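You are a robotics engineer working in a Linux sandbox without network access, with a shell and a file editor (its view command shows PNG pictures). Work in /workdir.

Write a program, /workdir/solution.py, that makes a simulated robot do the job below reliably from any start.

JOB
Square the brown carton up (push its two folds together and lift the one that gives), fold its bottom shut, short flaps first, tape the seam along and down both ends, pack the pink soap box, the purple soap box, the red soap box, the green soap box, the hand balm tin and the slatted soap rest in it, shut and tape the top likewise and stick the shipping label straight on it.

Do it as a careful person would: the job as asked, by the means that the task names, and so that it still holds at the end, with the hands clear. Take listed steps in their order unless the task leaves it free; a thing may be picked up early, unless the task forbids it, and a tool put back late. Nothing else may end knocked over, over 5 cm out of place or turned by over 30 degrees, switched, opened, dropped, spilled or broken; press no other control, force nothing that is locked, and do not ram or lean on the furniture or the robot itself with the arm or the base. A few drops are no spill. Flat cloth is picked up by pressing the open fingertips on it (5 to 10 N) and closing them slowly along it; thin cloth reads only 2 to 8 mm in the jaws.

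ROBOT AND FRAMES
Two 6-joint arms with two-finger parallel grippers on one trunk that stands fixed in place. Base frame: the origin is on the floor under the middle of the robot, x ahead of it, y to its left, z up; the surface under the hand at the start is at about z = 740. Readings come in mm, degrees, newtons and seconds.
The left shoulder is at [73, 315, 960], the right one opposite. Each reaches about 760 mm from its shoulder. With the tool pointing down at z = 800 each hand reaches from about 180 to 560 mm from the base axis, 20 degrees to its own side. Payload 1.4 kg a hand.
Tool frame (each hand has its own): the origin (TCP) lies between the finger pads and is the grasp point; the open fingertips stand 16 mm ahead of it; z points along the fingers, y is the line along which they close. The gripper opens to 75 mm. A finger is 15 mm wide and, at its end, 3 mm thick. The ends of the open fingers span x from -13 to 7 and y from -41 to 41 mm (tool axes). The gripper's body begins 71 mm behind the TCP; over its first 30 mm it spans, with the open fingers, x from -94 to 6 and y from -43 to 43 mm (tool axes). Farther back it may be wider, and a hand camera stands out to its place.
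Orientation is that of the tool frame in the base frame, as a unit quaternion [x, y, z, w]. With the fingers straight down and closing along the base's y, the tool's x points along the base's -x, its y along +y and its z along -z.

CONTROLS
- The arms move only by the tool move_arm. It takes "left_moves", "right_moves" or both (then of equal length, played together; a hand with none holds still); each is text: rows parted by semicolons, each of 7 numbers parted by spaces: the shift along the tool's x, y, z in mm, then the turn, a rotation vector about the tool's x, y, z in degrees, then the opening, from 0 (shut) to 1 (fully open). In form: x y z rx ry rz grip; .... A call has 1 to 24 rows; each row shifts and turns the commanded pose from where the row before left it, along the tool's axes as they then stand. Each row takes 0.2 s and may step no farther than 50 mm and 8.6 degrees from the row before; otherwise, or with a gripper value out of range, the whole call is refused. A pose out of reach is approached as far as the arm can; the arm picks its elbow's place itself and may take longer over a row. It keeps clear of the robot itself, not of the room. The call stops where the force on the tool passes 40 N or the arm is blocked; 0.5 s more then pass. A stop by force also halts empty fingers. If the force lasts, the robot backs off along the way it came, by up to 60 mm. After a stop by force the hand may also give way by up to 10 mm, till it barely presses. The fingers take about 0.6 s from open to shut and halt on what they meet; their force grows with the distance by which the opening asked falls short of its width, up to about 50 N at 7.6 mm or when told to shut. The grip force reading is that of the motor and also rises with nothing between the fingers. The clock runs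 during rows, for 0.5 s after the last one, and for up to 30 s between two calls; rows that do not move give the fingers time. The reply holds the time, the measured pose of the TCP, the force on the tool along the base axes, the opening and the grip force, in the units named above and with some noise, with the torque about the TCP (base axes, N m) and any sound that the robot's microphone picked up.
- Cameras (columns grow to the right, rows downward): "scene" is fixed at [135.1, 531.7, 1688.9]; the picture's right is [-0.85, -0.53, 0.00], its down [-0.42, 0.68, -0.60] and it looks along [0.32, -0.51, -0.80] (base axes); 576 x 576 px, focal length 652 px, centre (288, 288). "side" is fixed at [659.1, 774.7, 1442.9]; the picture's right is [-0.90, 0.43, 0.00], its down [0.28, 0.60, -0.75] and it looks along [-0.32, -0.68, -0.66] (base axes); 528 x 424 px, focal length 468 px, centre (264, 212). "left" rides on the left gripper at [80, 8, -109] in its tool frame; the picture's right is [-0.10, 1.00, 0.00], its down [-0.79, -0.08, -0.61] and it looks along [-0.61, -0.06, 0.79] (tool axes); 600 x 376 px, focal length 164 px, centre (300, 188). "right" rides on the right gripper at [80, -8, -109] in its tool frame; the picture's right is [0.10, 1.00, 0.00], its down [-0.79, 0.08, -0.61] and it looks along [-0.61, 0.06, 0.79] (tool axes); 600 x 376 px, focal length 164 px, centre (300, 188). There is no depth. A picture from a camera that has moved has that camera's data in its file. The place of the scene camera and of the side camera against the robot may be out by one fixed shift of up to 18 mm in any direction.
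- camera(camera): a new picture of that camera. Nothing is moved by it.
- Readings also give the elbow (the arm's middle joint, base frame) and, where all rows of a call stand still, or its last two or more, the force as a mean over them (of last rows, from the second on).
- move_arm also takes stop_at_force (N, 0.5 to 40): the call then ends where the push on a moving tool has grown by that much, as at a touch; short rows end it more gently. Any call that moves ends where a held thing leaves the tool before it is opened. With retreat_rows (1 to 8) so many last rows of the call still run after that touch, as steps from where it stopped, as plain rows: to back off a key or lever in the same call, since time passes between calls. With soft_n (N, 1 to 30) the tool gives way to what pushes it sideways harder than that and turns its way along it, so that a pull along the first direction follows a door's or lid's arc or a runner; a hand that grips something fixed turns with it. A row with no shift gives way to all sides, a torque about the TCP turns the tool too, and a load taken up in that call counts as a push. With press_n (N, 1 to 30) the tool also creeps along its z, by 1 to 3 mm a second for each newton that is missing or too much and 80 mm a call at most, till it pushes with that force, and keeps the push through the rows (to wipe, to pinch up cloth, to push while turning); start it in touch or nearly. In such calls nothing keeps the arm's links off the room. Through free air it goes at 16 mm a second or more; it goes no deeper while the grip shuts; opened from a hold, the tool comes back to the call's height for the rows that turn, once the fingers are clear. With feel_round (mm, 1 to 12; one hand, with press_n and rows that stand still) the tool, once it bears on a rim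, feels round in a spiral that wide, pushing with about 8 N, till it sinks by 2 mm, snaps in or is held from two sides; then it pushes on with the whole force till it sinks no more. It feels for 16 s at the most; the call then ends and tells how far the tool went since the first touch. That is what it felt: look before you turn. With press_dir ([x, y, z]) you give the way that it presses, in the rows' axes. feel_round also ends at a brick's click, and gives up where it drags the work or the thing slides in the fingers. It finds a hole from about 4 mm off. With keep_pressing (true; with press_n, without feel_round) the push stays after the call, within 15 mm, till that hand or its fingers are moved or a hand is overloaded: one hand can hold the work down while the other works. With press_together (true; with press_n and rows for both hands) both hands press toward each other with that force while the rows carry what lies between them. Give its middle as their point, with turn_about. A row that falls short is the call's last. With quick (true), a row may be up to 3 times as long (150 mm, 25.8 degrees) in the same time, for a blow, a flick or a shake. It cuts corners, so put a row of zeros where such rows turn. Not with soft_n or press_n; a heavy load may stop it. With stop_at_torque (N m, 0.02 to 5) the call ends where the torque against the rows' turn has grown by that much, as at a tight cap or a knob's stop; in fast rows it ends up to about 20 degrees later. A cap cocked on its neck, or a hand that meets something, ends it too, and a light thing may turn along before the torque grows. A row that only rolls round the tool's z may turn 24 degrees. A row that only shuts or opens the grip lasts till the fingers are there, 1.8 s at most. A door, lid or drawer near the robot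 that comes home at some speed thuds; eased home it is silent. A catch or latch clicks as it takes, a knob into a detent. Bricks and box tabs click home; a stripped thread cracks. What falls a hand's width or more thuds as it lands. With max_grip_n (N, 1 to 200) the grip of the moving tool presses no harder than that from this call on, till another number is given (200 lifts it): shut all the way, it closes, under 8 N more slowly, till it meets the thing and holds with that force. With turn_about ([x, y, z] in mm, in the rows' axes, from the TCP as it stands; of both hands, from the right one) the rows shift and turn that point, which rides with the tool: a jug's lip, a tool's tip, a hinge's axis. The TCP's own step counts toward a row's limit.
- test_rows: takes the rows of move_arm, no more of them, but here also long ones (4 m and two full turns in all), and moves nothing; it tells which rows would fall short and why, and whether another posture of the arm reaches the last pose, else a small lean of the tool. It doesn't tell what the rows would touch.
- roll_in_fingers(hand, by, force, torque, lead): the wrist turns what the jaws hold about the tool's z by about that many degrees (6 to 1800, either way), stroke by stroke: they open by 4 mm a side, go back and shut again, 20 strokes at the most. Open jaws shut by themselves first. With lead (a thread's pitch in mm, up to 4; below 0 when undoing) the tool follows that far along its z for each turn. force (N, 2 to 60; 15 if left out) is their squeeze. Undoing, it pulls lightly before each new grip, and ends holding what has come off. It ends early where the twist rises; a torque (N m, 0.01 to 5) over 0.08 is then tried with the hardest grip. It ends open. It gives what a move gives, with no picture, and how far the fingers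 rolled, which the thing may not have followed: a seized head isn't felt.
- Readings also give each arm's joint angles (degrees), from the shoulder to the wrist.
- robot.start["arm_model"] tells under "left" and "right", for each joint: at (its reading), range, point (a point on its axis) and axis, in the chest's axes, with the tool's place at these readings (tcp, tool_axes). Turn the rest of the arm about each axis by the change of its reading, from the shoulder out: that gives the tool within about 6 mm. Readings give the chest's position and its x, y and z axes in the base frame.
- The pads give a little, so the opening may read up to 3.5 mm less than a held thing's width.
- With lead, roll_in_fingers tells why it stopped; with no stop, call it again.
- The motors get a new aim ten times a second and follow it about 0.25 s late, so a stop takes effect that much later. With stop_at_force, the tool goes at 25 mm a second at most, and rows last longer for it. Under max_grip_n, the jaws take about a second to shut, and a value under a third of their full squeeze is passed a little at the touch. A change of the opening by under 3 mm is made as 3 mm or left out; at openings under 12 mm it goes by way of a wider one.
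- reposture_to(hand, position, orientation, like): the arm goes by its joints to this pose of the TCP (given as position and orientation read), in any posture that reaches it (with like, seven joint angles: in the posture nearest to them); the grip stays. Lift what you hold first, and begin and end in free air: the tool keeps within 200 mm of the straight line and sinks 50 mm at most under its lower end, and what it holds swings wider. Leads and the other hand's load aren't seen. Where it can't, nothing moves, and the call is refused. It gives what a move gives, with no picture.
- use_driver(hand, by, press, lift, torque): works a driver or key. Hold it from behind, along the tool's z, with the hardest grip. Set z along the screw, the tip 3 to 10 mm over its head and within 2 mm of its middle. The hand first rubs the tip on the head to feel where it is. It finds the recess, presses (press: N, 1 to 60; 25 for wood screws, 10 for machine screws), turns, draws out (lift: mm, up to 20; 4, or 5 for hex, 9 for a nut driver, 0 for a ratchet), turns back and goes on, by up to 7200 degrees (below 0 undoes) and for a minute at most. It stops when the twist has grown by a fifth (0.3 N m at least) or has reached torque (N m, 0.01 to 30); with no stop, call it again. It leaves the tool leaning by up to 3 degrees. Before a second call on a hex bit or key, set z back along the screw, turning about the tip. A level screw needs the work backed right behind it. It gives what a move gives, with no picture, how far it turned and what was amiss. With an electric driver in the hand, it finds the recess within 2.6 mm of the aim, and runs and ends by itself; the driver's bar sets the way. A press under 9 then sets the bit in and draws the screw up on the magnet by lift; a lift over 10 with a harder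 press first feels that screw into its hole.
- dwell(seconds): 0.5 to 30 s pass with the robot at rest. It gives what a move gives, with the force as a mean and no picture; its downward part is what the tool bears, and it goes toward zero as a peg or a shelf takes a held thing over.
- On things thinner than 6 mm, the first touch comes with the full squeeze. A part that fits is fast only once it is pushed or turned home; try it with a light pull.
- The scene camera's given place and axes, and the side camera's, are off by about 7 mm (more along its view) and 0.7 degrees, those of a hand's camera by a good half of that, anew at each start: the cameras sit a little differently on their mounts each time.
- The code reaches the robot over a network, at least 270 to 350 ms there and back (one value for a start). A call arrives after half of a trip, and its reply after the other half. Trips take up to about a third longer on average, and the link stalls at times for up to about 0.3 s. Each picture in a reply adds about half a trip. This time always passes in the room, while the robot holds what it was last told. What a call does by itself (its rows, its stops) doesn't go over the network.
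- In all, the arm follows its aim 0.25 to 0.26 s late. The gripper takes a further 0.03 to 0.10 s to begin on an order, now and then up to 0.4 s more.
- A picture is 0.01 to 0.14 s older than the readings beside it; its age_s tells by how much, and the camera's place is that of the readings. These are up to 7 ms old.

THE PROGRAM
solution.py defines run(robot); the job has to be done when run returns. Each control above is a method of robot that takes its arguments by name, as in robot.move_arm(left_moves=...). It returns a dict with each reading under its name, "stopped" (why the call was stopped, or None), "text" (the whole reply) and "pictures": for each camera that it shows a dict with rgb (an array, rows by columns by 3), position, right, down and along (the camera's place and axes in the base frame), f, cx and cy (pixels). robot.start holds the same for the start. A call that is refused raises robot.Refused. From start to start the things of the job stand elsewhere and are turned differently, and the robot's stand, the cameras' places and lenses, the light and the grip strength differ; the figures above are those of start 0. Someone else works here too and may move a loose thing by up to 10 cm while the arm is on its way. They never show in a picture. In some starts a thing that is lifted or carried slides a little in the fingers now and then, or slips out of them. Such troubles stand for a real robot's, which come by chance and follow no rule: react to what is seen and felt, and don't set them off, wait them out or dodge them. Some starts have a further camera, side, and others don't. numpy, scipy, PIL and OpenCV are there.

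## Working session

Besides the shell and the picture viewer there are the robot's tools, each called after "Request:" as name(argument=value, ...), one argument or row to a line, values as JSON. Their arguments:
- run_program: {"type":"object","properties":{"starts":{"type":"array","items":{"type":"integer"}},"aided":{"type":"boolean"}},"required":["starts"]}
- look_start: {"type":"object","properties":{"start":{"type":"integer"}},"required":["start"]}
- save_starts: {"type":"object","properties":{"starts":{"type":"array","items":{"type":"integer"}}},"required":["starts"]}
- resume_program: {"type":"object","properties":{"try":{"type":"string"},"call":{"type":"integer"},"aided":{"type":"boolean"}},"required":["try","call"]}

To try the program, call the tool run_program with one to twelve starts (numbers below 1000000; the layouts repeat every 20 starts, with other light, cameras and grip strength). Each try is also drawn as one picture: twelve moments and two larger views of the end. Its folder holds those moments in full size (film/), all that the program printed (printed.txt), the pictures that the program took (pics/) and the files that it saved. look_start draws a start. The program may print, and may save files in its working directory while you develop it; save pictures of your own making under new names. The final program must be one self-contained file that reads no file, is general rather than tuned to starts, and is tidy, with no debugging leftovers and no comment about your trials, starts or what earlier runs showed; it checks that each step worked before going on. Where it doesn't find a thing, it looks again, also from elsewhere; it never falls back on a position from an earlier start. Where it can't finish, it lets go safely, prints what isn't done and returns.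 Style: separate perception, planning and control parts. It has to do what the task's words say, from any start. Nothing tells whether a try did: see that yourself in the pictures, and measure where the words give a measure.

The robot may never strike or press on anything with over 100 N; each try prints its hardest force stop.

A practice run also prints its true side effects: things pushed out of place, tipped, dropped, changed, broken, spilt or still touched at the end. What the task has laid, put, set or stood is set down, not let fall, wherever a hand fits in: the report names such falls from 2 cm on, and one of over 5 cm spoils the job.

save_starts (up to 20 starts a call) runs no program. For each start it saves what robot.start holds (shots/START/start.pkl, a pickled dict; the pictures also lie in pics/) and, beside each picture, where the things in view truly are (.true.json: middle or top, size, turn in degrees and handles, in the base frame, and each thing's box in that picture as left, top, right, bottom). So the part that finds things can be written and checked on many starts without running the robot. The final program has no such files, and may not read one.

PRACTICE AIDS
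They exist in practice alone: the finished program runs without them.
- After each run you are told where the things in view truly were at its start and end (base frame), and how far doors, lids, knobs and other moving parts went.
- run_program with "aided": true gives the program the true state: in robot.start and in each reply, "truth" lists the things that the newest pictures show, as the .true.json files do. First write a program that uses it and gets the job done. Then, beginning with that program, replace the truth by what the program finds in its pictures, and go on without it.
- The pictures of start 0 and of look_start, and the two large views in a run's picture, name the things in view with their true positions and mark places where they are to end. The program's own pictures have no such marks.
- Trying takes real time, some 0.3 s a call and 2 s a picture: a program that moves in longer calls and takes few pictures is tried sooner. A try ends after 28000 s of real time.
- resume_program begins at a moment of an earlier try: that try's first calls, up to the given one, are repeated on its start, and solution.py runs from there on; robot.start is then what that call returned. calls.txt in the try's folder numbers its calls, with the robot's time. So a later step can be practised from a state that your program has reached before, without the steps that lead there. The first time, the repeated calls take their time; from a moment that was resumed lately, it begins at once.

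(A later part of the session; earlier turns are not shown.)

```bash
cd /workdir && cat src/f_plan.py src/g_poses.py
```

```text
# --------------------------------------------------------------------------------------
# Planning: ways through the room
# --------------------------------------------------------------------------------------
def route(arm, start, goal, opening, obstacles, other_arm, held=(), room_wanted=22.0):
    """Poses from start to goal that keep the arm and what it holds (balls in the tool frame) clear,
    and by how many mm the best way found falls short of that."""

    def gap(q):
        pose = arm.at(q)
        if arm.margin(pose) < -1:
            return -99.0
        balls = np.vstack([arm_balls(arm.hand, pose, opening), placed(pose, held)])
        return min(obstacles.gap(balls), ball_gap(balls, other_arm) - 15)

    q0, q1 = arm.joints(start), arm.joints(goal)
    if q0 is None or q1 is None:
        return [goal], 0.0
    gap0, gap1 = gap(q0), gap(q1)
    chance = np.random.default_rng(0)
    best, least = None, np.inf
    for trial in range(400):
        spread = vec(12, 14, 14, 14, 8, 8) * min(1.8, 0.4 + trial / 40)
        parts = np.sort(chance.uniform(0, 1, 0 if trial == 0 else 1 if trial < 80 else 2))
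        vias = [np.clip(q0 + (q1 - q0) * t + chance.normal(size=6) * spread, JOINT_LOW + 5, JOINT_HIGH - 5)
                for t in parts]
        knots = [q0, *vias, q1]
        way = np.vstack([np.linspace(a, b, int(np.abs((b - a) * (1.5, 1.5, 1, 1, 1, 0.7)).max() / 6) + 2)[1:]
                         for a, b in zip(knots, knots[1:])])
        short = 0.0
        for i in chance.permutation(len(way)):
            wanted = min(room_wanted, gap0 - 1 + 4 * (i + 1), gap1 - 1 + 4 * (len(way) - 1 - i))
            short = max(short, wanted - gap(way[i]))
            if short >= least:
                break
        if short < least:
            best, least = way, short
        if least == 0:
            break
    return [arm.at(q) for q in best[:-1]] + [goal], least


def parked(hand):
    return tip_pose(vec(290, 350 * SIDE[hand], 1010), rot(Y, -12) @ DOWN)


def survey_poses(hand):
    """Views of the table from postures unlike enough to show all of an arm's errors."""
    postures = ((-24, -8, 100, 68, 0, -24), (-9, -9, 133, 22, 21, 42), (-3, 42, 75, 75, -43, 2),
                (-1, 7, 123, 79, -39, -81), (-57, -27, 160, -10, 6, -64), (-53, 22, 97, 68, 40, -37),
                (-61, 14, 110, 65, 25, 105))
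    mirror = vec(SIDE[hand], 1, 1, 1, SIDE[hand], SIDE[hand])
    return [arm_chain(hand, mirror * posture)[0] for posture in postures]


# --------------------------------------------------------------------------------------
# Planning: how the hands take and push things
# --------------------------------------------------------------------------------------
FINGER_GIVE = 0.25  # mm for each newton by which a fingertip bends away unread
SQUEEZE = 28.0
PUSH_TIP = vec(-3, 0, FINGERTIP)


class FoldPush:
    """A fingertip at each fold of the lying carton: the shut left fingers, and the open right hand's outer finger."""

    OPENING = {"left": 0.0, "right": 50.0}
    TIP = {"left": vec(0, 0, FINGERTIP), "right": vec(7, -25, FINGERTIP)}

    def __init__(self, flat, along, tilt):
        self.place, self.tilt = flat @ Pose(along * X), tilt

    def left(self, y, z, force=0.0, lean=None):
        return self._pose("left", y - FINGER_GIVE * force, z, rot(X, -(lean or 20 + force / 3)), (0, -force, 0))

    def right(self, y, z, force=0.0, down=0.0):
        R = rot(X, 18) @ rot(Y, -np.interp(z, (60, 140), (self.tilt, 10)))
        return self._pose("right", y + FINGER_GIVE * force, z, R, (0, force, -down))

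    def tip(self, hand, pose):
        return self.place.inv().apply(pose.apply(self.TIP[hand]))

    def shear(self, left, right):
        """How far the carton is open between the hands in these poses."""
        span = self.tip("left", left)[1] - self.tip("right", right)[1]
        return math.degrees(math.acos(np.clip((span - 2 * FOLD_LEFT) / 160, -1, 1)))

    def _pose(self, hand, y, z, R, push):
        point = self.place(0, y, z)
        return under_load(hand, tip_pose(point, self.place.R @ R @ DOWN, self.TIP[hand]), (self.place.R @ push, point))


def right_fold(shear, below):
    """(y, z) of a point just below the fold that swings up as the carton opens."""
    return -2 - FOLD_LEFT - 160 * cos(shear), 160 * sin(shear) - below


def on_flat(flat, hand, z, push=(0, 0, 0)):
    """The shut fingers standing on the flat carton, toward this hand's fold."""
    point = flat(0, -80 + 125 * SIDE[hand], z)
    return under_load(hand, tip_pose(point, flat.R @ rot(Z, -20 * SIDE[hand]) @ DOWN, PUSH_TIP), (vec(*push), point))


def behind_flap(tube, gap, above=0.0):
    """The shut left fingers hanging behind the edge of the lying tube's upper flap."""
    return tip_pose(tube(-ON_FLAPS - 5 - gap, 0, 2 * HALF_WIDTH - 10 + above), tube.R @ rot(X, -12) @ rot(Z, -90) @ DOWN)


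def tumble_poses(hand, tube, goal, pitch, skew, along):
    """A pinch on the lying tube's upper near flap that stands it up at goal: the tool's poses, step by step."""
    lying = Pose(Z * (HALF_WIDTH + CARD / 2))
    R = rot(Z, -SIDE[hand] * skew) @ rot(X, 90 * SIDE[hand]) @ TOOL_AT_ZERO
    hold = tip_pose(vec(-LONG_HINGE - 40, along, HALF_WIDTH), R)
    poses = [(tube @ lying @ hold).turned(tube.R @ rot(Y, pitch) @ tube.R.T, (tube @ lying)(-LONG_HINGE - 50, 0, HALF_WIDTH))]
    for tilt, lift in ((pitch + 4, 4), (30, 12), (45, 15), (60, 15), (75, 15), (92, 18), (92, 0)):
        height = ON_FLAPS * sin(tilt) + (HALF_WIDTH + CARD / 2) * abs(cos(min(tilt, 90))) + lift
        poses.append(tube.toward(goal, min(1, (tilt - pitch) / (90 - pitch))) @ Pose(height * Z, rot(Y, tilt)) @ hold)
    return poses


def pinching(carton, which, angle, along, tilt, depth=35.0):
    """A pinch on a flap from its edge, this far along it, with the hand leaning toward that end."""
    flap = carton.flap(which, angle)
    return flap @ tip_pose(vec(0, along, FLAP - depth), rot(Z, -math.copysign(90, tilt)) @ rot(Y, -abs(tilt)) @ DOWN)


# The edge of a finger that can bear on a flap: the tip's two corners, then the hollow back up to the hand.
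FINGER_EDGE = np.array([(7, 0, 16)] + [(np.interp(z, (-55, -52, -46, -36, -25, -12, 2, 16),
                                                  (-94, -76, -58, -41, -29, -21, -16, -13)), 0, z)
                                       for z in np.linspace(16, -55, 40)])
OVERBEND = 160.0  # a short flap bent this far springs back to about level
SHORT_OF, LONG_OF = {"left": LEFT, "right": RIGHT}, {"left": FAR, "right": NEAR}


def against(flap, R, radius, gap):
    """The tool pose, turned as R, whose fingers bear on the flap's outer face with their tips this far from the crease."""
    edge = (FINGER_EDGE - PUSH_TIP) @ R.T @ flap.R
    nearest = edge[edge[:, 2] + radius <= FLAP + 1, 0].min()
    return tip_pose(flap(gap - nearest, 0, radius), R, PUSH_TIP)


def on_short_flap(carton, hand, angle, gap=0.0):
    """Over the full carton the left hand comes with the back of its fingers down, to go on to hold both flaps."""
    if carton.on_flaps:
        R = rot(X, -SIDE[hand] * np.interp(angle, (25, 80, 100, 160), (18, 38, 38, 15))) @ rot(Z, -SIDE[hand] * 90)
    elif hand == "left":
        R = rot(Y, -np.interp(angle, (30, 90), (25, 15))) @ rot(Z, 90) @ rot(Y, np.interp(angle, (20, 70), (30, 41)))
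    else:
        R = rot(Z, 90) @ rot(Y, -np.interp(angle, (25, 90), (20, 50)))
    return against(carton.flap(SHORT_OF[hand], angle), carton.place.R @ R @ DOWN, np.interp(angle, (90, 130), (66, 58)), gap)


def on_long_flap(carton, hand, angle, gap=0.0):
    ahead = np.interp(angle, (20, 80), (20, 10)) if hand == "left" else 0
    lean = np.interp(angle, (30, 65), (29, 45))
    R = rot(Z, -90) @ rot(Y, -ahead) @ rot(X, -SIDE[hand] * lean) @ rot(Z, -SIDE[hand] * 90)
    return against(carton.flap(LONG_OF[hand], angle), carton.place.R @ R @ DOWN, np.interp(angle, (50, 85), (64, 57)), gap)


def across_short_flaps(carton, y, height, lean, pushes=(0, 0), x=-17.0):
    """The left fingers' backs as a bar: the tips at y on one short flap, the roots on the other."""
    R = carton.place.R @ rot(Y, -12) @ rot(Z, 90) @ rot(Y, lean) @ DOWN
    tip, root = (carton.place(x, y + back, carton.short_hinge + height) for back in (0, 106))
    return under_load("left", tip_pose(tip, R, (-13, 0, FINGERTIP)), (-pushes[0] * Z, tip), (-pushes[1] * Z, root))


def far_flap_pinch(carton, angle):
    return pinching(carton, FAR, angle, -70, -40, 38)


def near_flap_pinch(carton, angle):
    return pinching(carton, NEAR, angle, -35, -30, 38)


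def astride_seam(carton, height, push=0.0):
    """The left fingertips on both long flaps, toward the end where the tape arrives last."""
    point = carton.place(0, 55, carton.top + height)
    R = carton.place.R @ rot(X, -30) @ rot(Z, -90) @ DOWN
    return under_load("left", tip_pose(point, R, (7, 0, FINGERTIP)), (-push * Z, point))


def beside_seam(carton, height, push=0.0):
    """The left fingertips on one long flap, out of the gun's way."""
    point = carton.place(60, 30, carton.top + height)
    R = carton.place.R @ rot(Y, 35) @ rot(X, -10) @ rot(Z, -90) @ DOWN
    return under_load("left", tip_pose(point, R, (7, 0, FINGERTIP)), (-push * Z, point))


# The right hand's two holds on the gun's handle: the one that reaches it where it is kept, and the one for taping.
CARRY_HOLD = Pose((20, 0, -4), DOWN)
TAPING_HOLD = Pose((45, 0, -4), rot(Y, -15) @ np.diag([1.0, -1, -1]))
GUN_BALLS = np.array([(-45, 0, 0, 18), (-15, 0, 0, 18), (232, -31, 0, 30), (205, -15, 0, 34), (130, 25, 0, 36)]
                     + [(*(ROLL[:2] + 34 * vec(cos(a), sin(a))), z, 20) for a in range(0, 360, 45) for z in (-9, 9)], float)


def with_gun(gun, hold, push=(0, 0, 0)):
    """What the right hand aims at to hold the gun in this pose, with the roller pushing."""
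    return under_load("right", gun @ hold, (GUN_WEIGHT * Z, gun.apply(GUN_MASS_CENTRE)), (vec(*push), gun.apply(ROLLER)))


def gun_on(carton, y, height, tilt, x=0.0):
    """The gun head down, its roller across the seam at y and this high over the top, its handle tilted forward."""
    R = carton.place.R @ rot(X, -tilt) @ np.c_[-Z, -Y, -X]
    return Pose(carton.place(x, y, carton.top + height) - R @ ROLLER, R)


def clamping(hand, place, height, turn, gap=0.0, force=0.0):
    """A hand on its long wall of the carton, this high over place. The open right fingers turn the carton
    by turn about the shut left ones."""
    if hand == "right":
        R, tip = rot(X, turn - 50) @ rot(Y, 38) @ TOOL_AT_ZERO, (7, 0, FINGERTIP)
    else:
        R, tip = rot(Z, 180) @ rot(X, 35) @ rot(Y, 45) @ TOOL_AT_ZERO @ rot(Z, -70), (7, 3, FINGERTIP)
    point = place(SIDE[hand] * (HALF_WIDTH + CARD / 2 + gap), 0, height)
    return under_load(hand, tip_pose(point, place.R @ R, tip), (-SIDE[hand] * force * place.R[:, 0], point))


def quarter_turn(hand, start, goal, heights, force):
    """A hand's poses as the clamped carton is lifted, rolled a quarter turn and set down at goal."""
    poses = [clamping(hand, start, heights[0] + lift, 0, force=force) for lift in (0, 25)]
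    for part in np.linspace(0, 1, 9)[1:]:
        height = heights[0] * cos(90 * part) + heights[1] * sin(90 * part) + np.interp(part, (0, 0.2, 0.8, 1), (25, 38, 38, 22))
        poses.append(clamping(hand, start.toward(goal, part), height, 90 * part, force=force))
    return poses + [clamping(hand, goal, heights[1] + 1, 90, force=force)]


def beside_wall(carton, hand, gap, height):
    """The shut fingers at this hand's long wall, where a push turns the carton to the left."""
    point = carton.place(SIDE[hand] * (HALF_WIDTH + 12 + gap), 30 + 50 * SIDE[hand], height)
    return tip_pose(point, rot(Z, heading(point - arm_base(hand))) @ rot(Y, -18) @ DOWN, PUSH_TIP)


PACKING_LEAN, STACK_AT, STACK_GRIP, ITEM_OPENING = 29.0, 47.0, 8.0, 72.0


def holding(name, turn, lean=PACKING_LEAN):
    """The left hand's hold on one of the goods, in that thing's frame."""
    tips = vec(STACK_GRIP * ("tin" not in name) * lean / PACKING_LEAN, 0, 3.5 + GOODS[name][2] / 5)
    return upright((0, 0, 0), turn) @ tip_pose(tips, rot(Y, -lean) @ DOWN)


def in_carton(carton, name, end, floor, above=0.0):
    """The left hand bringing a thing down onto the stack at this end, leaning away from the robot as it rises."""
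    hold = upright((-3, end * (STACK_AT + STACK_GRIP * ("tin" in name)), floor + above), 90 * end) @ holding(name, 0)
    lean = np.interp(floor + above, (0, 40, 70, 195), (7, 3, 3, 20))
    return carton.place @ hold.turned(rot(Y, -lean), hold(0, 0, FINGERTIP))


def goods_balls(name):
    length, width, height = GOODS[name]
    return np.array([(x * (length - height) / 2, y * (width - height) / 2, height / 2, 0.6 * height)
                     for x in (-1, 0, 1) for y in (-1, 1)])


def label_pinch(label, tilt, skew, depth=11.0):
    """The right fingers over and under the label's free end."""
    R = rot(Y, tilt) @ rot(Z, skew) @ rot(X, 90) @ TOOL_AT_ZERO
    return label @ tip_pose(vec(depth - LABEL_SIZE[0] / 2, 0, 0), R, PUSH_TIP)


def label_spot(carton, side):
    """The label's place on top of the carton: along the seam, its free end toward the right hand."""
    return carton.place @ upright((30 * side, 0, carton.top), -90)


def on_label(spot, x, y, height, push=0.0):
    point = spot(x, y, height)
    R = rot(Z, -60) @ rot(Y, -25) @ DOWN
    return under_load("left", tip_pose(point, R, (7, 0, FINGERTIP)), (-push * Z, point))


# --------------------------------------------------------------------------------------
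# Planning: where on the bench to do each step
# --------------------------------------------------------------------------------------
class Planner:
    """Picks places and holds that leave the joints and the other things the most room.
    A move is (hand, pose, opening) and maybe the balls of what the hand holds."""

    def __init__(self, arms, room):
        self.arms, self.room = arms, room

    def ease(self, moves, obstacles, floor=-np.inf, sweep=()):
        """1 where there is ample room for all moves and for the balls of sweep, below 0 where there is none."""
        worst = min(1.0, obstacles.gap(sweep) / 15) if len(sweep) else 1.0
        for hand, pose, opening, *held in moves:
            if worst <= floor:
                break
            worst = min(worst, self.arms[hand].margin(pose) / 12)
            if worst > floor:
                worst = min(worst, obstacles.gap(np.vstack([arm_balls(hand, pose, opening), placed(pose, held)])) / 20)
        return worst

    def best(self, options, moves, but=("carton",), cost=lambda option: 0.0, sweep=lambda option: ()):
        """The option whose ease is greatest once its cost is taken off, and that ease."""
        obstacles = self.room.obstacles("table", *but)
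        chosen, merit = None, -np.inf
        for option in sorted(options, key=cost):
            if 1 - cost(option) <= merit:
                break
            rating = self.ease(moves(option), obstacles, merit + cost(option), sweep(option)) - cost(option)
            if rating > merit:
                chosen, merit = option, rating
        return chosen, merit + cost(chosen)

    def place(self, usual, span, turns, moves, sweep, step=15.0):
        """The easiest place near the usual one."""
        line = np.arange(-span, span + 0.1, step)
        options = [upright(usual.p + (x, y, 0), usual.yaw + turn) for x in line for y in line for turn in turns]
        return self.best(options, moves, sweep=sweep, cost=lambda place: apart(place, usual) / 400)[0]

    def look_pose(self, hand, target, distance, elevation, other_arm):
        """A pose from which the hand's camera sees the target past the fingers, from its own side if it can."""
        def pose(option):
            bearing, rise, roll, farther = option
            facing = rot(Z, -SIDE[hand] * bearing) @ rot(Y, min(elevation + rise, 90) - 90)
            R = facing @ rot(Z, roll) @ rot(Y, 10) @ DOWN
            return Pose(target + facing @ Z * (distance + farther) - R @ self.arms[hand].mount.p, R)

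        options = [option for option in itertools.product(range(-30, 121, 15), (-20, -10, 0, 10), (-30, 0, 30), (-40, 0, 60))
                   if ball_gap(placed(pose(option), (0, 0, -70, 110)), other_arm) > 20]
        option, _ = self.best(options, lambda o: [(hand, pose(o), 0)], but=(),
                              cost=lambda o: abs(o[0] - 45) / 200 + abs(o[1]) / 80 + abs(o[2]) / 300 + abs(o[3]) / 400)
        return pose(option)

    def fold_push(self, flat):
        option, ease = self.best(itertools.product(range(-36, 37, 12), (0, 10, 20, 28)),
                                 lambda o: fold_moves(FoldPush(flat, *o)),
                                 cost=lambda o: abs(o[0]) / 200 + abs(o[1] - 15) / 150)
        return FoldPush(flat, *option), ease

    def opening_place(self, flat):
        """Where the flat carton is best opened: where it lies, if there is room at its folds and toward the robot."""
        def sweep(place):
            return placed(place, [(x, y, 5, 0) for x in (-ON_FLAPS, 0, ON_FLAPS) for y in (FOLD_LEFT, -80, FOLD_RIGHT)])

        if flat.p[0] > 352 and abs(flat.yaw) < 20 and self.fold_push(flat)[1] > 0.1:
            return flat
        options = [upright((x, y, TABLE), yaw) for x in (368, 385, 400) for y in range(-60, 181, 10) for yaw in range(-9, 7, 3)]
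        return self.best(options, lambda place: fold_moves(FoldPush(place, 0, 10)), sweep=sweep,
                         cost=lambda place: apart(place, flat) / 500)[0]

    def tumble(self, tube, goal):
        """The hand and its poses for standing the tube up, and their ease."""
        def poses(option):
            way = tumble_poses(option[0], tube, goal, *option[1:])
            return [way[0] @ Pose(-55 * Z), *way, way[-1] @ Pose(-80 * Z)]

        options = itertools.product(HANDS, (6, 12, 18, 24), (20, 30, 40), (-20, 0, 20))
        option, ease = self.best(options, lambda o: ((o[0], pose, 40) for pose in poses(o)),
                                 cost=lambda o: o[1] / 60 + abs(o[3]) / 200)
        return option[0], poses(option), ease

    def taping_place(self, carton):
        return self.place(upright((415, -25, TABLE), 65), 75, range(-15, 16, 5),
                          lambda place: taping_moves(carton.at(place)), footprint)

    def folding_place(self, carton):
        return self.place(upright((375, 0, TABLE), -12 if carton.on_flaps else -24), 75, range(-18, 25, 6),
                          lambda place: folding_moves(carton.at(place)), footprint)

    def regrasp_place(self):
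        """Where on its board the gun can be laid for the hand to change its hold, out of the carton's way."""
        board = self.room.poses["tool board"]
        options = [upright(board(x, y, BOARD + GUN_HALF), yaw) @ Pose(-ROLL)
                   for x in range(-120, 121, 15) for y in range(-84, 85, 14) for yaw in range(-125, -54, 10)]

        def moves(gun):
            return (("right", (gun @ hold).shifted(up * Z), 65) for up in (0, 110) for hold in (TAPING_HOLD, CARRY_HOLD))

        return self.best(options, moves, but=("gun", "tool board"),
                         sweep=lambda gun: np.vstack([placed(gun.shifted(up * Z), GUN_BALLS) for up in (0, 40)]),
                         cost=lambda gun: max(0, gun(-57, 0, 0)[1] + 260) / 200 + abs(gun.yaw + 90) / 200)

    def turning_place(self, start, heights):
        """Where the clamped carton is set down after a quarter turn."""
        def moves(place):
            for turn, height in ((0, heights[0]), (45, 200), (90, heights[1])):
                for hand in HANDS:
                    yield hand, clamping(hand, place, height, turn), 65 * (hand == "right")
                    yield hand, clamping(hand, place, height + 60, turn, 50), 65 * (hand == "right")

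        return self.place(upright((400, 0, TABLE), 75), 75, range(-15, 16, 5), moves, footprint)

    def pick(self, name, leans=(PACKING_LEAN,)):
        """The left hand's hold on one of the goods where it lies, and its ease."""
        place = self.room.poses[name]
        turns = range(0, 360, 15) if "tin" in name else (0, 180)
        return self.best([holding(name, turn, lean) for turn in turns for lean in leans],
                         lambda hold: over_item(place @ hold), but=(name, "goods board"),
                         cost=lambda hold: abs(wrap((place @ hold).yaw - 170)) / 1000)

    def relay_place(self, name, hold):
        """A free place on the table for a thing in this hold, from where it can be taken as packing needs."""
        turn = 180 * (abs(wrap(hold.yaw - 180)) > 90) if "tin" not in name else hold.yaw - 180
        options = [upright((x, y, TABLE), yaw - turn) for x in range(300, 541, 30) for y in range(150, 601, 30)
                   for yaw in range(-60, 61, 20)]
        return self.best(options, lambda place: (*over_item(place @ hold), *over_item(place @ holding(name, turn))),
                         but=(name,), sweep=lambda place: placed(place, goods_balls(name)),
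                         cost=lambda place: np.linalg.norm(place.p - self.room.poses[name].p) / 1000)[0]

    def labelling(self, carton):
        """How the carton is to be turned, on which side of the seam the label goes, and the pinch's tilt and skew."""
        def moves(option):
            yaw, side, tilt, skew = option
            turned = carton.at(upright(carton.place.p, yaw))
            spot = label_spot(turned, side)
            for label, depth in ((self.room.poses["feeder"], 11), (self.room.poses["feeder"], -25), (spot, 11),
                                 (spot.shifted(50 * Z), -70)):
                yield "right", label_pinch(label, tilt, skew, depth), 20
            yield "left", on_label(spot, 35, 0, 0), 0
            for hand in HANDS:
                yield hand, beside_wall(turned, hand, 10, turned.top - 25), 0

        options = itertools.product(range(120, 161, 5), (-1, 1), (25, 30, 35), (0, 8, 16))
        return self.best(options, moves, but=("carton", "feeder"),
                         cost=lambda o: abs(o[0] - carton.place.yaw) / 300 + (o[2] - 25) / 100 + o[3] / 100)


def sidestep(flat):
    """How far the carton is pushed to the right as it opens, to bring it to the middle of the bench."""
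    return float(np.clip(flat.p[1], 50, 130))


def footprint(place, radius=143.0):
    """Balls round all that the standing carton may sweep as it turns."""
    return np.array([(*(place.p + (radius * cos(a), radius * sin(a), 3)), 0) for a in range(0, 360, 20)])


def over_item(grasp):
    return [("left", grasp.shifted(up * Z), ITEM_OPENING) for up in (0, 60)]


def fold_moves(push):
    yield "right", push.right(FOLD_RIGHT - 9, 0), 50
    yield "right", push.right(FOLD_RIGHT, 5, SQUEEZE), 50
    yield "left", push.left(FOLD_LEFT + 9, 0, lean=8), 0
    yield "left", push.left(FOLD_LEFT - 12, 0), 0
    yield "right", push.right(*right_fold(92, 10)).shifted(-sidestep(push.place) * Y), 50


def folding_moves(carton):
    yield "right", far_flap_pinch(carton, 60), 0
    for hand in HANDS:
        for angle, gap in ((0, 40), (45, -10), (92, -5), (OVERBEND if carton.on_flaps else 92, -5)):
            yield hand, on_short_flap(carton, hand, angle, gap), 20
    yield "right", far_flap_pinch(carton, 0) @ Pose(-50 * Z), 45
    yield "right", far_flap_pinch(carton, 0), 45
    yield "left", near_flap_pinch(carton, 0) @ Pose(-50 * Z), 45
    yield "left", near_flap_pinch(carton, 0), 45
    if not carton.on_flaps:
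        yield "left", across_short_flaps(carton, -50, 0, 38, (4, 4)), 0
        for end, above in itertools.product((1, -1), (0, 70, 205)):
            yield "left", in_carton(carton, "pink soap box", end, 7, above), 66


def taping_moves(carton):
    held = placed(TAPING_HOLD.inv(), GUN_BALLS)
    for y, height, tilt in ((-145, -42, 0), (-122, 18, 0), (115, -46, 46), (78, 14, 42), (150, -45, 25)):
        yield "right", with_gun(gun_on(carton, y, height, tilt), TAPING_HOLD), HANDLE_WIDTH, *held
    for angle in (0, 35):
        yield "left", near_flap_pinch(carton, angle), 0
    for hand in HANDS:
        for angle, gap in ((15, 40), (55, -10), (94, -5)):
            yield hand, on_long_flap(carton, hand, angle, gap), 50
    yield "left", astride_seam(carton, 60), 68
    yield "left", astride_seam(carton, 0, 24), 35
    yield "left", beside_seam(carton, 0, 22), 0
```

```bash
cd /workdir && cat src/h_arms.py src/i_cell.py src/m_run.py src/y_dev.py
```

```text
# --------------------------------------------------------------------------------------
# Control: the arms
# --------------------------------------------------------------------------------------
class Trouble(Exception):
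    """A step didn't work."""


class Arms:
    """Moves the hands through true poses in the base frame and keeps their readings."""

    def __init__(self, robot):
        self.robot = robot
        self.reading = robot.start
        self.heard = []
        self.told = {hand: self.read_pose(hand) for hand in HANDS}
        self.opening = {hand: min(self.width(hand), FULL_OPENING) for hand in HANDS}
        self.model = {hand: Arm(hand, self.told[hand].inv() @ camera_pose(robot.start["pictures"][hand]))
                      for hand in HANDS}

    def read_pose(self, hand):
        turn = Rotation.from_quat(self.reading[hand + "_orientation"])
        return Pose(self.reading[hand + "_position"], turn.as_matrix())

    def pose(self, hand):
        return self.model[hand].true(self.read_pose(hand))

    def aim(self, hand):
        return self.model[hand].true(self.told[hand])

    def tip(self, hand):
        return self.pose(hand)(0, 0, FINGERTIP)

    def force(self, hand):
        return vec(*self.reading[hand + "_ft_force"])

    def width(self, hand):
        return self.reading[hand + "_gripper_width"]

    def balls(self, hand):
        return arm_balls(hand, self.pose(hand), self.width(hand))

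    def move(self, ways, openings=None, step=40.0, turn=8.0, **options):
        """Leads each hand through its pose or list of poses, in time with the other.
        False if it ended early at a touch that the options asked for."""
        ways = {hand: [self.model[hand].to_read(pose) for pose in ([way] if isinstance(way, Pose) else way)]
                for hand, way in ways.items()}
        self.opening.update(openings or {})
        rows = {hand: [] for hand in ways}
        last = dict(self.told)
        for goals in zip(*ways.values()):
            legs = [(hand, last[hand], goal) for hand, goal in zip(ways, goals)]
            count = max(max(np.linalg.norm(b.p - a.p) / step, np.linalg.norm(rotvec(a.R.T @ b.R)) / turn)
                        for _, a, b in legs)
            count = max(1, math.ceil(count - 1e-6))
            for hand, a, b in legs:
                rows[hand] += [a.toward(b, (i + 1) / count) for i in range(count)]
                last[hand] = b
        for first in range(0, len(next(iter(rows.values()))), 24):
            moves = {hand + "_moves": self._rows(hand, rows[hand][first:first + 24]) for hand in ways}
            self._take(self.robot.move_arm(**moves, **options))
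            if self.reading["stopped"]:
                self.resync(*ways)
                if "stop_at_force" in options:
                    return False
                raise Trouble(f"a move ended early ({self.reading['stopped']})")
            for hand in ways:
                if f"{hand} hand out of reach" in self.reading["text"]:
                    meant = self.told[hand]
                    self.resync(hand)
                    if apart(meant, self.told[hand]) > 35:
                        raise Trouble(f"the {hand} hand can't reach that far")
        return True

    def go(self, hand, way, opening=None, **options):
        return self.move({hand: way}, None if opening is None else {hand: opening}, **options)

    def approach(self, hand, near, goal, **options):
        """Goes to goal by way of near, making up for as much as the soft arm misses near by."""
        self.go(hand, near, **options)
        self.go(hand, goal.shifted(near.p - self.pose(hand).p), **options)

    def grip(self, hand, opening, **options):
        self.opening[hand] = opening
        self._take(self.robot.move_arm(**{hand + "_moves": self._rows(hand, [self.told[hand]])}, **options))
        return self.width(hand)

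    def dwell(self, seconds):
        self._take(self.robot.dwell(seconds=seconds))

    def resync(self, *hands):
        """Takes where the hands are for what they were told: true after a stop and in free air."""
        for hand in hands:
            self.told[hand] = self.read_pose(hand)

    def picture(self, hand):
        return self.robot.camera(camera=hand)["pictures"][hand]

    def _take(self, reading):
        self.reading = reading
        for line in reading["text"].splitlines():
            if line.startswith("heard:"):
                self.heard += [sound.strip() for sound in line[6:].split(",")]

    def _rows(self, hand, poses):
        rows = []
        for pose in poses:
            leg = self.told[hand].inv() @ pose
            numbers = (*leg.p, *rotvec(leg.R), self.opening[hand] / FULL_OPENING)
            rows.append(" ".join(f"{number:.4f}" for number in numbers))
            self.told[hand] = pose
        return ";".join(rows)


# --------------------------------------------------------------------------------------
# Control: moving and looking
# --------------------------------------------------------------------------------------
SURE = 0.55


class Cell:
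    """The robot at its bench, with what it knows of the things there."""

    def __init__(self, robot):
        self.arms, self.room = Arms(robot), Room()
        self.plan = Planner(self.arms.model, self.room)
        self.grey = dict.fromkeys(HANDS)
        self.carton = self.shear = self.gun_home = None
        self.carton_may_be = []  # other attitudes that the present step may leave the carton in
        self.sought = None  # the loose thing that a hand last went for
        self.holds = dict.fromkeys(HANDS)  # for each hand: the thing's name, and the tool's pose in its frame

    def travel(self, hand, goal, opening=None, held=(), but=(), aim=lambda pose: pose):
        """Takes a hand to goal through free air. aim makes up for a load."""
        arms = self.arms
        width = max(arms.width(hand), opening or 0)
        way, short = route(arms.model[hand], arms.pose(hand), goal, width, self.room.obstacles(*but),
                           arms.balls(other(hand)), held)
        if short: log(f"   route {hand} short {short:.0f}")  #DEV
        if short > 20:
            raise Trouble(f"no free way for the {hand} hand")
        pace = {"step": 32, "turn": 6.5} if len(held) else {"step": 48, "turn": 8.5}
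        arms.go(hand, [aim(pose) for pose in way], opening, **pace)

    def park(self, *hands):
        for hand in hands:
            if apart(self.arms.pose(hand), parked(hand)) > 20:
                self.travel(hand, parked(hand))

    def view(self, hand):
        arms = self.arms
        view = View(arms.picture(hand), arms.model[hand], arms.width(hand), arms.balls(other(hand)), self.grey[hand])
        self.grey[hand] = view.grey
        keep_view(view)  #DEV
        return view

    def look(self, target, hands=HANDS, distance=340.0, elevation=50.0):
        for hand in hands:
            self.travel(hand, self.plan.look_pose(hand, target, distance, elevation, self.arms.balls(other(hand))), 0)
        return [self.view(hand) for hand in hands]

    def look_for(self, what, target, finder, hands=HANDS, distance=340.0, elevation=50.0):
        """Looks till finder(views, span) is sure: first near the target, then farther round and from elsewhere."""
        for span, farther, higher in ((NEARBY, 0, 0), (135, 60, 20), (225, 90, -10)):
            views = self.look(target, hands, distance + farther, elevation + higher)
            if finder(views, span) >= SURE or finder(views, span + 90) >= SURE:
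                return views
        raise Trouble(f"the {what} can't be found")

    def confirm(self, name, finder, hands):
        """Looks from where the hands are whether a thing still stands where it was seen."""
        before = self.room.poses[name]
        if finder([self.view(hand) for hand in hands], NEARBY) < SURE or apart(self.room.poses[name], before) > 18:
            raise Trouble(f"the {name} has been moved")

    def touch(self, hand, beyond):
        """Moves toward beyond till the hand touches something. Gives its pose there."""
        self.arms.go(hand, beyond, stop_at_force=4)
        return self.arms.pose(hand)

    def pinch(self, hand, what, least, most, force=200):
        width = self.arms.grip(hand, 0, max_grip_n=force)
        if not least <= width <= most:
            raise Trouble(f"the {what} isn't in the fingers")
        return width

    def finder(self, name):
        """The finder for a thing of fixed shape."""
        def note(views, span):
            guess = self.room.poses[name]
            if name in GOODS:
                pose, sure = find_item(views, self.room, name, guess, span)
            else:
                pose, _, sure = find(views, SHAPES[name], guess, span, range(-span // 3, span // 3 + 1, 5),
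                                     self.room.without("table", name))
            log(f"   {name} {fp(pose)} sure {sure:.2f}", true_error(name, pose))  #DEV
            if sure >= SURE:
                self.room.put(name, pose)
            return sure

        return note

    def look_for_thing(self, name):
        hand = "left" if name in GOODS else "right"
        self.park(other(hand))
        self.look_for(name, self.room.poses[name].p, self.finder(name), [hand], 230, 65)

    def hold(self, hand, name, hold):
        self.holds[hand] = name, hold
        self.room.remove(name)

    def release(self, hand, opening, place):
        """Opens the fingers on what they hold, which then lies at place."""
        name, _ = self.holds[hand]
        self.arms.grip(hand, opening)
        self.holds[hand] = None
        self.room.put(name, place)

    def note_lying(self, views, span, shears=None):
        place, shear, sure = find_lying(views, self.room.poses["carton"], shears or (self.shear,), span,
                                        self.room.without("table", "carton"))
        log(f"   lying {fp(place)} shear {shear:.0f} sure {sure:.2f}"); truth(self, None)  #DEV
        if sure >= SURE:
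            self.set_lying(place, shear)
        return sure

    def set_lying(self, place, shear):
        self.shear = shear
        self.room.put("carton", place, lying_carton(place, shear))

    def note_standing(self, views, span):
        carton, sure = find_standing(views, self.carton, span, self.room.without("table", "carton"))
        log(f"   standing {fp(carton.place)} flaps {np.round(carton.flaps)} sure {sure:.2f}"); truth(self, None)  #DEV
        if sure >= SURE:
            self.set_standing(carton)
        return sure

    def set_standing(self, carton):
        self.carton = carton
        self.room.put("carton", carton.place, carton.solids())

    def look_at_carton(self):
        self.look_for("carton", self.carton.place(0, 0, self.carton.middle + 30), self.note_standing)
        return self.carton


# --------------------------------------------------------------------------------------
# Control: getting over troubles, and the job as a whole
# --------------------------------------------------------------------------------------
STEPS = [survey, square_up, stand_up, overbend_short_flaps, fold_over_short_flaps, turn_to_tape, fold_long_flaps,
         fetch_gun, tape_seam, turn_on_end, turn_top_up, move_to_fold, find_goods, *map(packing, GOODS),
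         hold_and_fold_over, turn_to_tape, fold_long_flaps, tape_seam, return_gun, turn_to_label, stick_label]
TRIES = 4
FLAP_STATES = (OPEN, (0, 0, 50, 50), (0, 0, 92, 92), (0, 31, 88, 88), (18, 31, 88, 88), (52, 52, 88, 88), SHUT)


def back_off(cell, hand):
    """Opens an empty hand, or one on the carton, and draws it back."""
    arms = cell.arms
    if apart(arms.pose(hand), parked(hand)) > 20 and cell.room.obstacles().gap(arms.balls(hand)) < 45:
        arms.grip(hand, max(arms.width(hand), 25))
        with contextlib.suppress(Trouble):
            arms.go(hand, (arms.pose(hand) @ Pose(-65 * Z)).shifted(25 * Z), step=20)


def free_hands(cell):
    """Takes the hands away from the work, and sets what they hold down where it last lay."""
    arms = cell.arms
    arms.resync(*HANDS)
    for hand in HANDS:
        if cell.holds[hand] and arms.width(hand) < 15:
            name, hold = cell.holds[hand]
            fell = arms.pose(hand) @ hold.inv()
            cell.release(hand, 30, upright((*fell.p[:2], cell.room.poses[name].p[2]), fell.yaw))
        if not cell.holds[hand]:
            back_off(cell, hand)
    if cell.holds["left"]:
        arms.go("left", arms.pose("left").shifted(40 * Z), step=20)
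        put_aside(cell, cell.room.poses[cell.holds["left"][0]])
    cell.park("left")
    if cell.holds["right"]:
        lay_gun(cell, cell.room.poses["gun"])
    cell.park("right")


def find_carton_anew(cell):
    """Finds the carton in whatever state a failed step has left it."""
    def note(views, span):
        others, found = cell.room.without("table", "carton"), []
        guesses = [cell.carton.at(flaps=flaps) for flaps in (cell.carton.flaps, *FLAP_STATES)] if cell.carton else []
        for guess in guesses + cell.carton_may_be:
            carton, sure = find_standing(views, guess, span, others)
            found.append((sure, functools.partial(cell.set_standing, carton)))
        if not cell.carton:
            place, shear, sure = find_lying(views, cell.room.poses["carton"], (FLAT_SHEAR, 20, 40, 65, 88), span, others)
            found.append((sure, functools.partial(cell.set_lying, place, shear)))
        sure, keep = max(found, key=lambda result: result[0])
        log("   anew", np.array([f[0] for f in found]) * 10, fp(keep.args[0] if len(keep.args) > 1 else keep.args[0].place), np.round(getattr(keep.args[0], "flaps", keep.args[-1]))); truth(cell, None)  #DEV
        if sure >= SURE:
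            keep()
        return sure

    cell.look_for("carton", cell.room.poses["carton"](0, 0, 80), note, distance=380)


def do(cell, step):
    """Does a step. Where it goes wrong, frees the hands, finds the things anew and tries again."""
    cell.carton_may_be, cell.sought = [], None
    for attempt in range(TRIES):
        try:
            if attempt:
                free_hands(cell)
                if cell.sought:
                    cell.look_for_thing(cell.sought)
                if step is not survey:
                    find_carton_anew(cell)
            step(cell)
            return True
        except (Trouble, cell.arms.robot.Refused) as trouble:
            print(f"{title(step)}: {trouble}")
            log_trouble(cell, trouble)  #DEV
    return False


def title(step):
    return step.__name__.replace("_", " ")


def run(robot):
    cell = Cell(robot)
    for number, step in enumerate(STEPS):
        if not do(cell, step):
            with contextlib.suppress(Trouble, robot.Refused):
                free_hands(cell)
            print("Not done:", ", ".join(map(title, STEPS[number:])))
            return
    print("The carton is packed, taped and labelled.")


# ---------------- development hooks ----------------
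import pickle, time, traceback, glob, os
np.set_printoptions(precision=1,suppress=True,linewidth=250)
class D: f=None; n=0; seen={}; all={}; nv=0; step=''; aided=False; cell=None
def log(*a):
    if D.f is None: D.f=open('log.txt','w')
    print(*a,file=D.f,flush=True)
def fp(P): return f"({P.p[0]:.0f},{P.p[1]:.0f},{P.yaw:.1f})"
def freeze(o):
    if isinstance(o,dict): return {k:freeze(v) for k,v in o.items()}
    if type(o) in (list,tuple): return type(o)(freeze(v) for v in o)
    if type(o).__name__ in ('Pose','Solid','Room','Carton','CartonOnEnd','Arm','View'): return {'__c':type(o).__name__,**freeze(o.__dict__)}
    return o
def thaw(o):
    if isinstance(o,dict):
        d={k:thaw(v) for k,v in o.items() if k!='__c'}
        if '__c' not in o: return d
        x=object.__new__(globals()[o['__c']]); x.__dict__.update(d); return x
    if type(o) in (list,tuple): return type(o)(thaw(v) for v in o)
    return o
def state(c): return freeze(dict(cell={k:v for k,v in c.__dict__.items() if k not in('arms','plan')},told=c.arms.told,opening=c.arms.opening,model=c.arms.model,n=D.n,all=D.all))
def keep_view(v):
    pickle.dump(dict(view=freeze({k:x for k,x in v.__dict__.items()}),truth=D.seen,step=D.step,state=state(D.cell)),open(f'v{D.n:04d}_{v.hand[0]}.pkl','wb'))
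class Spy:
    def __init__(s,r): s.r=r; s.start=r.start; s.Refused=r.Refused
    def __getattr__(s,k):
        def call(**kw):
            r=getattr(s.r,k)(**kw); D.n+=1
            if k=='camera':
                D.seen={t['name']:t for t in r.get('truth',[])}; D.all.update(D.seen)
            else:
                a=D.cell.arms
                with open('rec.pkl','ab') as f: pickle.dump(dict(n=D.n,step=D.step,aim={h:(a.told[h].p,a.told[h].R) for h in HANDS},**{q:v for q,v in r.items() if q not in('pictures','truth')}),f)
                extra=[l for l in r['text'].split('\n') if not l.startswith(('time_s','left_','right_','chest','stops so far','left joints','right joints'))]
                extra=[e for e in extra if not e.startswith('heard: rip') or 'snap' in e]
                if extra and 'stop_at_force' not in kw: log(f'   TEXT[{D.n}]',[e[:160] for e in extra])
            return r
        return call
def true_carton(T):
    A=[];B=[]
    for w,(y,z) in {'front':(0,-81.7),'back':(0,81.7),'left':(111.7,0),'right':(-111.7,0)}.items():
        t=T.get('brown carton' if w=='front' else f'brown carton {w} wall')
        if t: A.append((0,y,z)); B.append(t['centre'])
        for e,k in (('bottom',-1),('top',1)):
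            t=T.get(f'brown carton {w} {e} flap')
            if t: A.append((k*(46.5 if y else 50.5),y,z)); B.append(t['pivot'])
    A=np.array(A,float);B=np.array(B,float)
    if len(A)<3: return None
    R=Rotation.align_vectors(B-B.mean(0),A-A.mean(0))[0].as_matrix(); return Pose(B.mean(0)-R@A.mean(0),R)
def truth(cell,tag,cam='scene'):
    """log the true carton; with a tag a scene picture is taken first"""
    if not D.aided: return
    if tag is not None:
        r=cell.arms.robot.camera(camera=cam)
        if tag: cv2.imwrite(f's{D.n:04d}_{tag}.jpg',r['pictures'][cam]['rgb'][...,::-1])
    T=D.seen; C=true_carton(T); lw=T.get('brown carton left wall',{}).get('now'); txt=''
    if C is not None and lw is not None and lw<75 or C is None:
        t=T.get('brown carton'); txt=f"front {t['centre']} {wrap(t['yaw']+90,180)}" if t else ''
    else:
        yaw=wrap(heading(C.R[:,1])-90,180) if abs(C.R[2,1])<.7 else heading(C.R[:,2])
        txt=f"({C.p[0]:.0f},{C.p[1]:.0f},{yaw:.1f}) z{C.p[2]-TABLE:.0f} up{C.R[2]*57}"
        if cell.carton is not None and abs(C.R[2,0])>.9:
            W=upright(C.p,cell.carton.place.yaw+wrap(yaw-cell.carton.place.yaw,180)).inv(); fl=['?']*4
            for k,t in T.items():
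                if 'flap' in k and 'carton' in k:
                    p=W.apply(t['pivot'])
                    if p[2]>0: fl[int(p[0]>0) if abs(p[0])>abs(p[1]) else 2+int(p[1]>0)]=f"{t['now']:.0f}"
            txt+=' flaps '+' '.join(fl)
        else: txt+=' '+' '.join(f"{''.join(w[0] for w in k[13:].split()).upper()}={t['now']:.0f}" for k,t in T.items() if 'flap' in k and 'carton' in k and abs(t['now'])>2 and abs(t['now']-90)>2)
    log(f"      [{D.n}] TRUE {tag or ''} {txt} shear {lw}")
def true_pose(n,T=None):
    T=T or D.seen; t=T.get({'gun':'red tape gun','feeder':'shipping label'}.get(n,n))
    if not t: return None
    if n=='gun': return upright(t['handles'][0],t['yaw'])
    return upright(t['centre'],t['yaw']+(0 if 'rest' in n else 90))
def true_error(n,P):
    T=true_pose(n)
    return '' if T is None else f"err {np.r_[P.p[:2]-T.p[:2],wrap(P.yaw-T.yaw,180)]} z{T.p[2]-TABLE:.0f}"
def log_gun(cell,tag,pic=''):
    a=cell.arms; G=a.pose('right')@cell.holds['right'][1].inv(); W=cell.carton.place.shifted(Z*cell.carton.top).inv(); txt=''
    if D.aided:
        r=a.robot.camera(camera='scene'); t=D.seen.get('red tape gun')
        if pic: cv2.imwrite(f's{D.n:04d}_{pic}.jpg',r['pictures']['scene']['rgb'][...,::-1])
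        if t:
            h=vec(*t['handles'][0]); R=Rotation.align_vectors([unit(t['centre']-h),G.R[:,2]],[unit(vec(94.3,17.2,0)),Z],weights=[100,1])[0].as_matrix()
            txt=f"true {W.apply(Pose(h,R).apply(ROLLER))} handle in hand {G.inv().apply(h)}"
    log(f"   [{D.n}] {tag} roller {W.apply(G.apply(ROLLER))} {txt} F {W.R@a.force('right')} w{a.width('right')}")
def log_label(cell,tag,L):
    a=cell.arms; txt=''
    if D.aided:
        cell.view('right'); r=a.robot.camera(camera='scene'); t=D.all.get('shipping label'); cv2.imwrite(f's{D.n:04d}_{tag}.jpg',r['pictures']['scene']['rgb'][...,::-1])
        if t: txt=f"label {L.inv().apply(t['centre'])} yaw {wrap(t['yaw']+90-L.yaw,180):.1f} tilt {t['tilt']} z {t['foot_top_z']}"
    log(f"   [{D.n}] {tag} tip {L.inv().apply(a.tip('right'))} w{a.width('right')} {txt}")
def log_things(cell):
    o=[]
    for n,k,f in (('gun','red tape gun',lambda t:(t['handles'][0],t['yaw'])),('feeder','shipping label',lambda t:(t['centre'],t['yaw']+90)),('carton','brown carton',lambda t:(t['centre'],t['yaw']+90))):
        if k in D.all: p,y=f(D.all[k]); P=cell.room.poses[n]; o.append(f"{n} {fp(P)} err {np.r_[P.p[:2]-p[:2],wrap(P.yaw-y,180)]}")
    log('  ',*o)
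def log_trouble(cell,e):
    log(f'!! [{D.n}]',str(e)[:170],[f"{f.name}:{f.lineno}" for f in traceback.extract_tb(e.__traceback__)[1:-1]]); truth(cell,'trouble')
def run(robot):
    D.aided='truth' in robot.start; first=0; ck=None
    if robot.start['time_s']>1:
        ck=pickle.load(open(FROM,'rb'))
        Arms.__init__=lambda s,r:s.__dict__.update(robot=r,reading=r.start,heard=[],**{k:thaw(ck[k]) for k in('told','opening','model')})
    cell=D.cell=Cell(Spy(robot))
    if ck:
        cell.__dict__.update(thaw(ck['cell'])); cell.carton_may_be=[]; cell.plan.room=cell.room; first=ck['next']; D.n=ck['n']; D.all=ck['all']
    t0=time.time()
    try:
        for i,step in enumerate(STEPS[:globals().get('UPTO',99)]):
            if i<first: continue
            D.step=step.__name__; log(f"== {i} {D.step} [{D.n}] t={cell.arms.reading['time_s']} real {time.time()-t0:.0f}")
            if not do(cell,step): log('!! GAVE UP'); return
            cell.arms.dwell(.5); r=cell.arms.reading
            pickle.dump(dict(state(cell),next=i+1,at=r['left_position']),open(f"ck_{i:02d}_{r['time_s']:.1f}.pkl",'wb'))
        log(f"== END [{D.n}] t={cell.arms.reading['time_s']} real {time.time()-t0:.0f}")
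    except Exception as e:
        log(f'!! [{D.n}]',repr(e),[f"{f.name}:{f.lineno}" for f in traceback.extract_tb(e.__traceback__)[1:]]); truth(cell,'fail')
```

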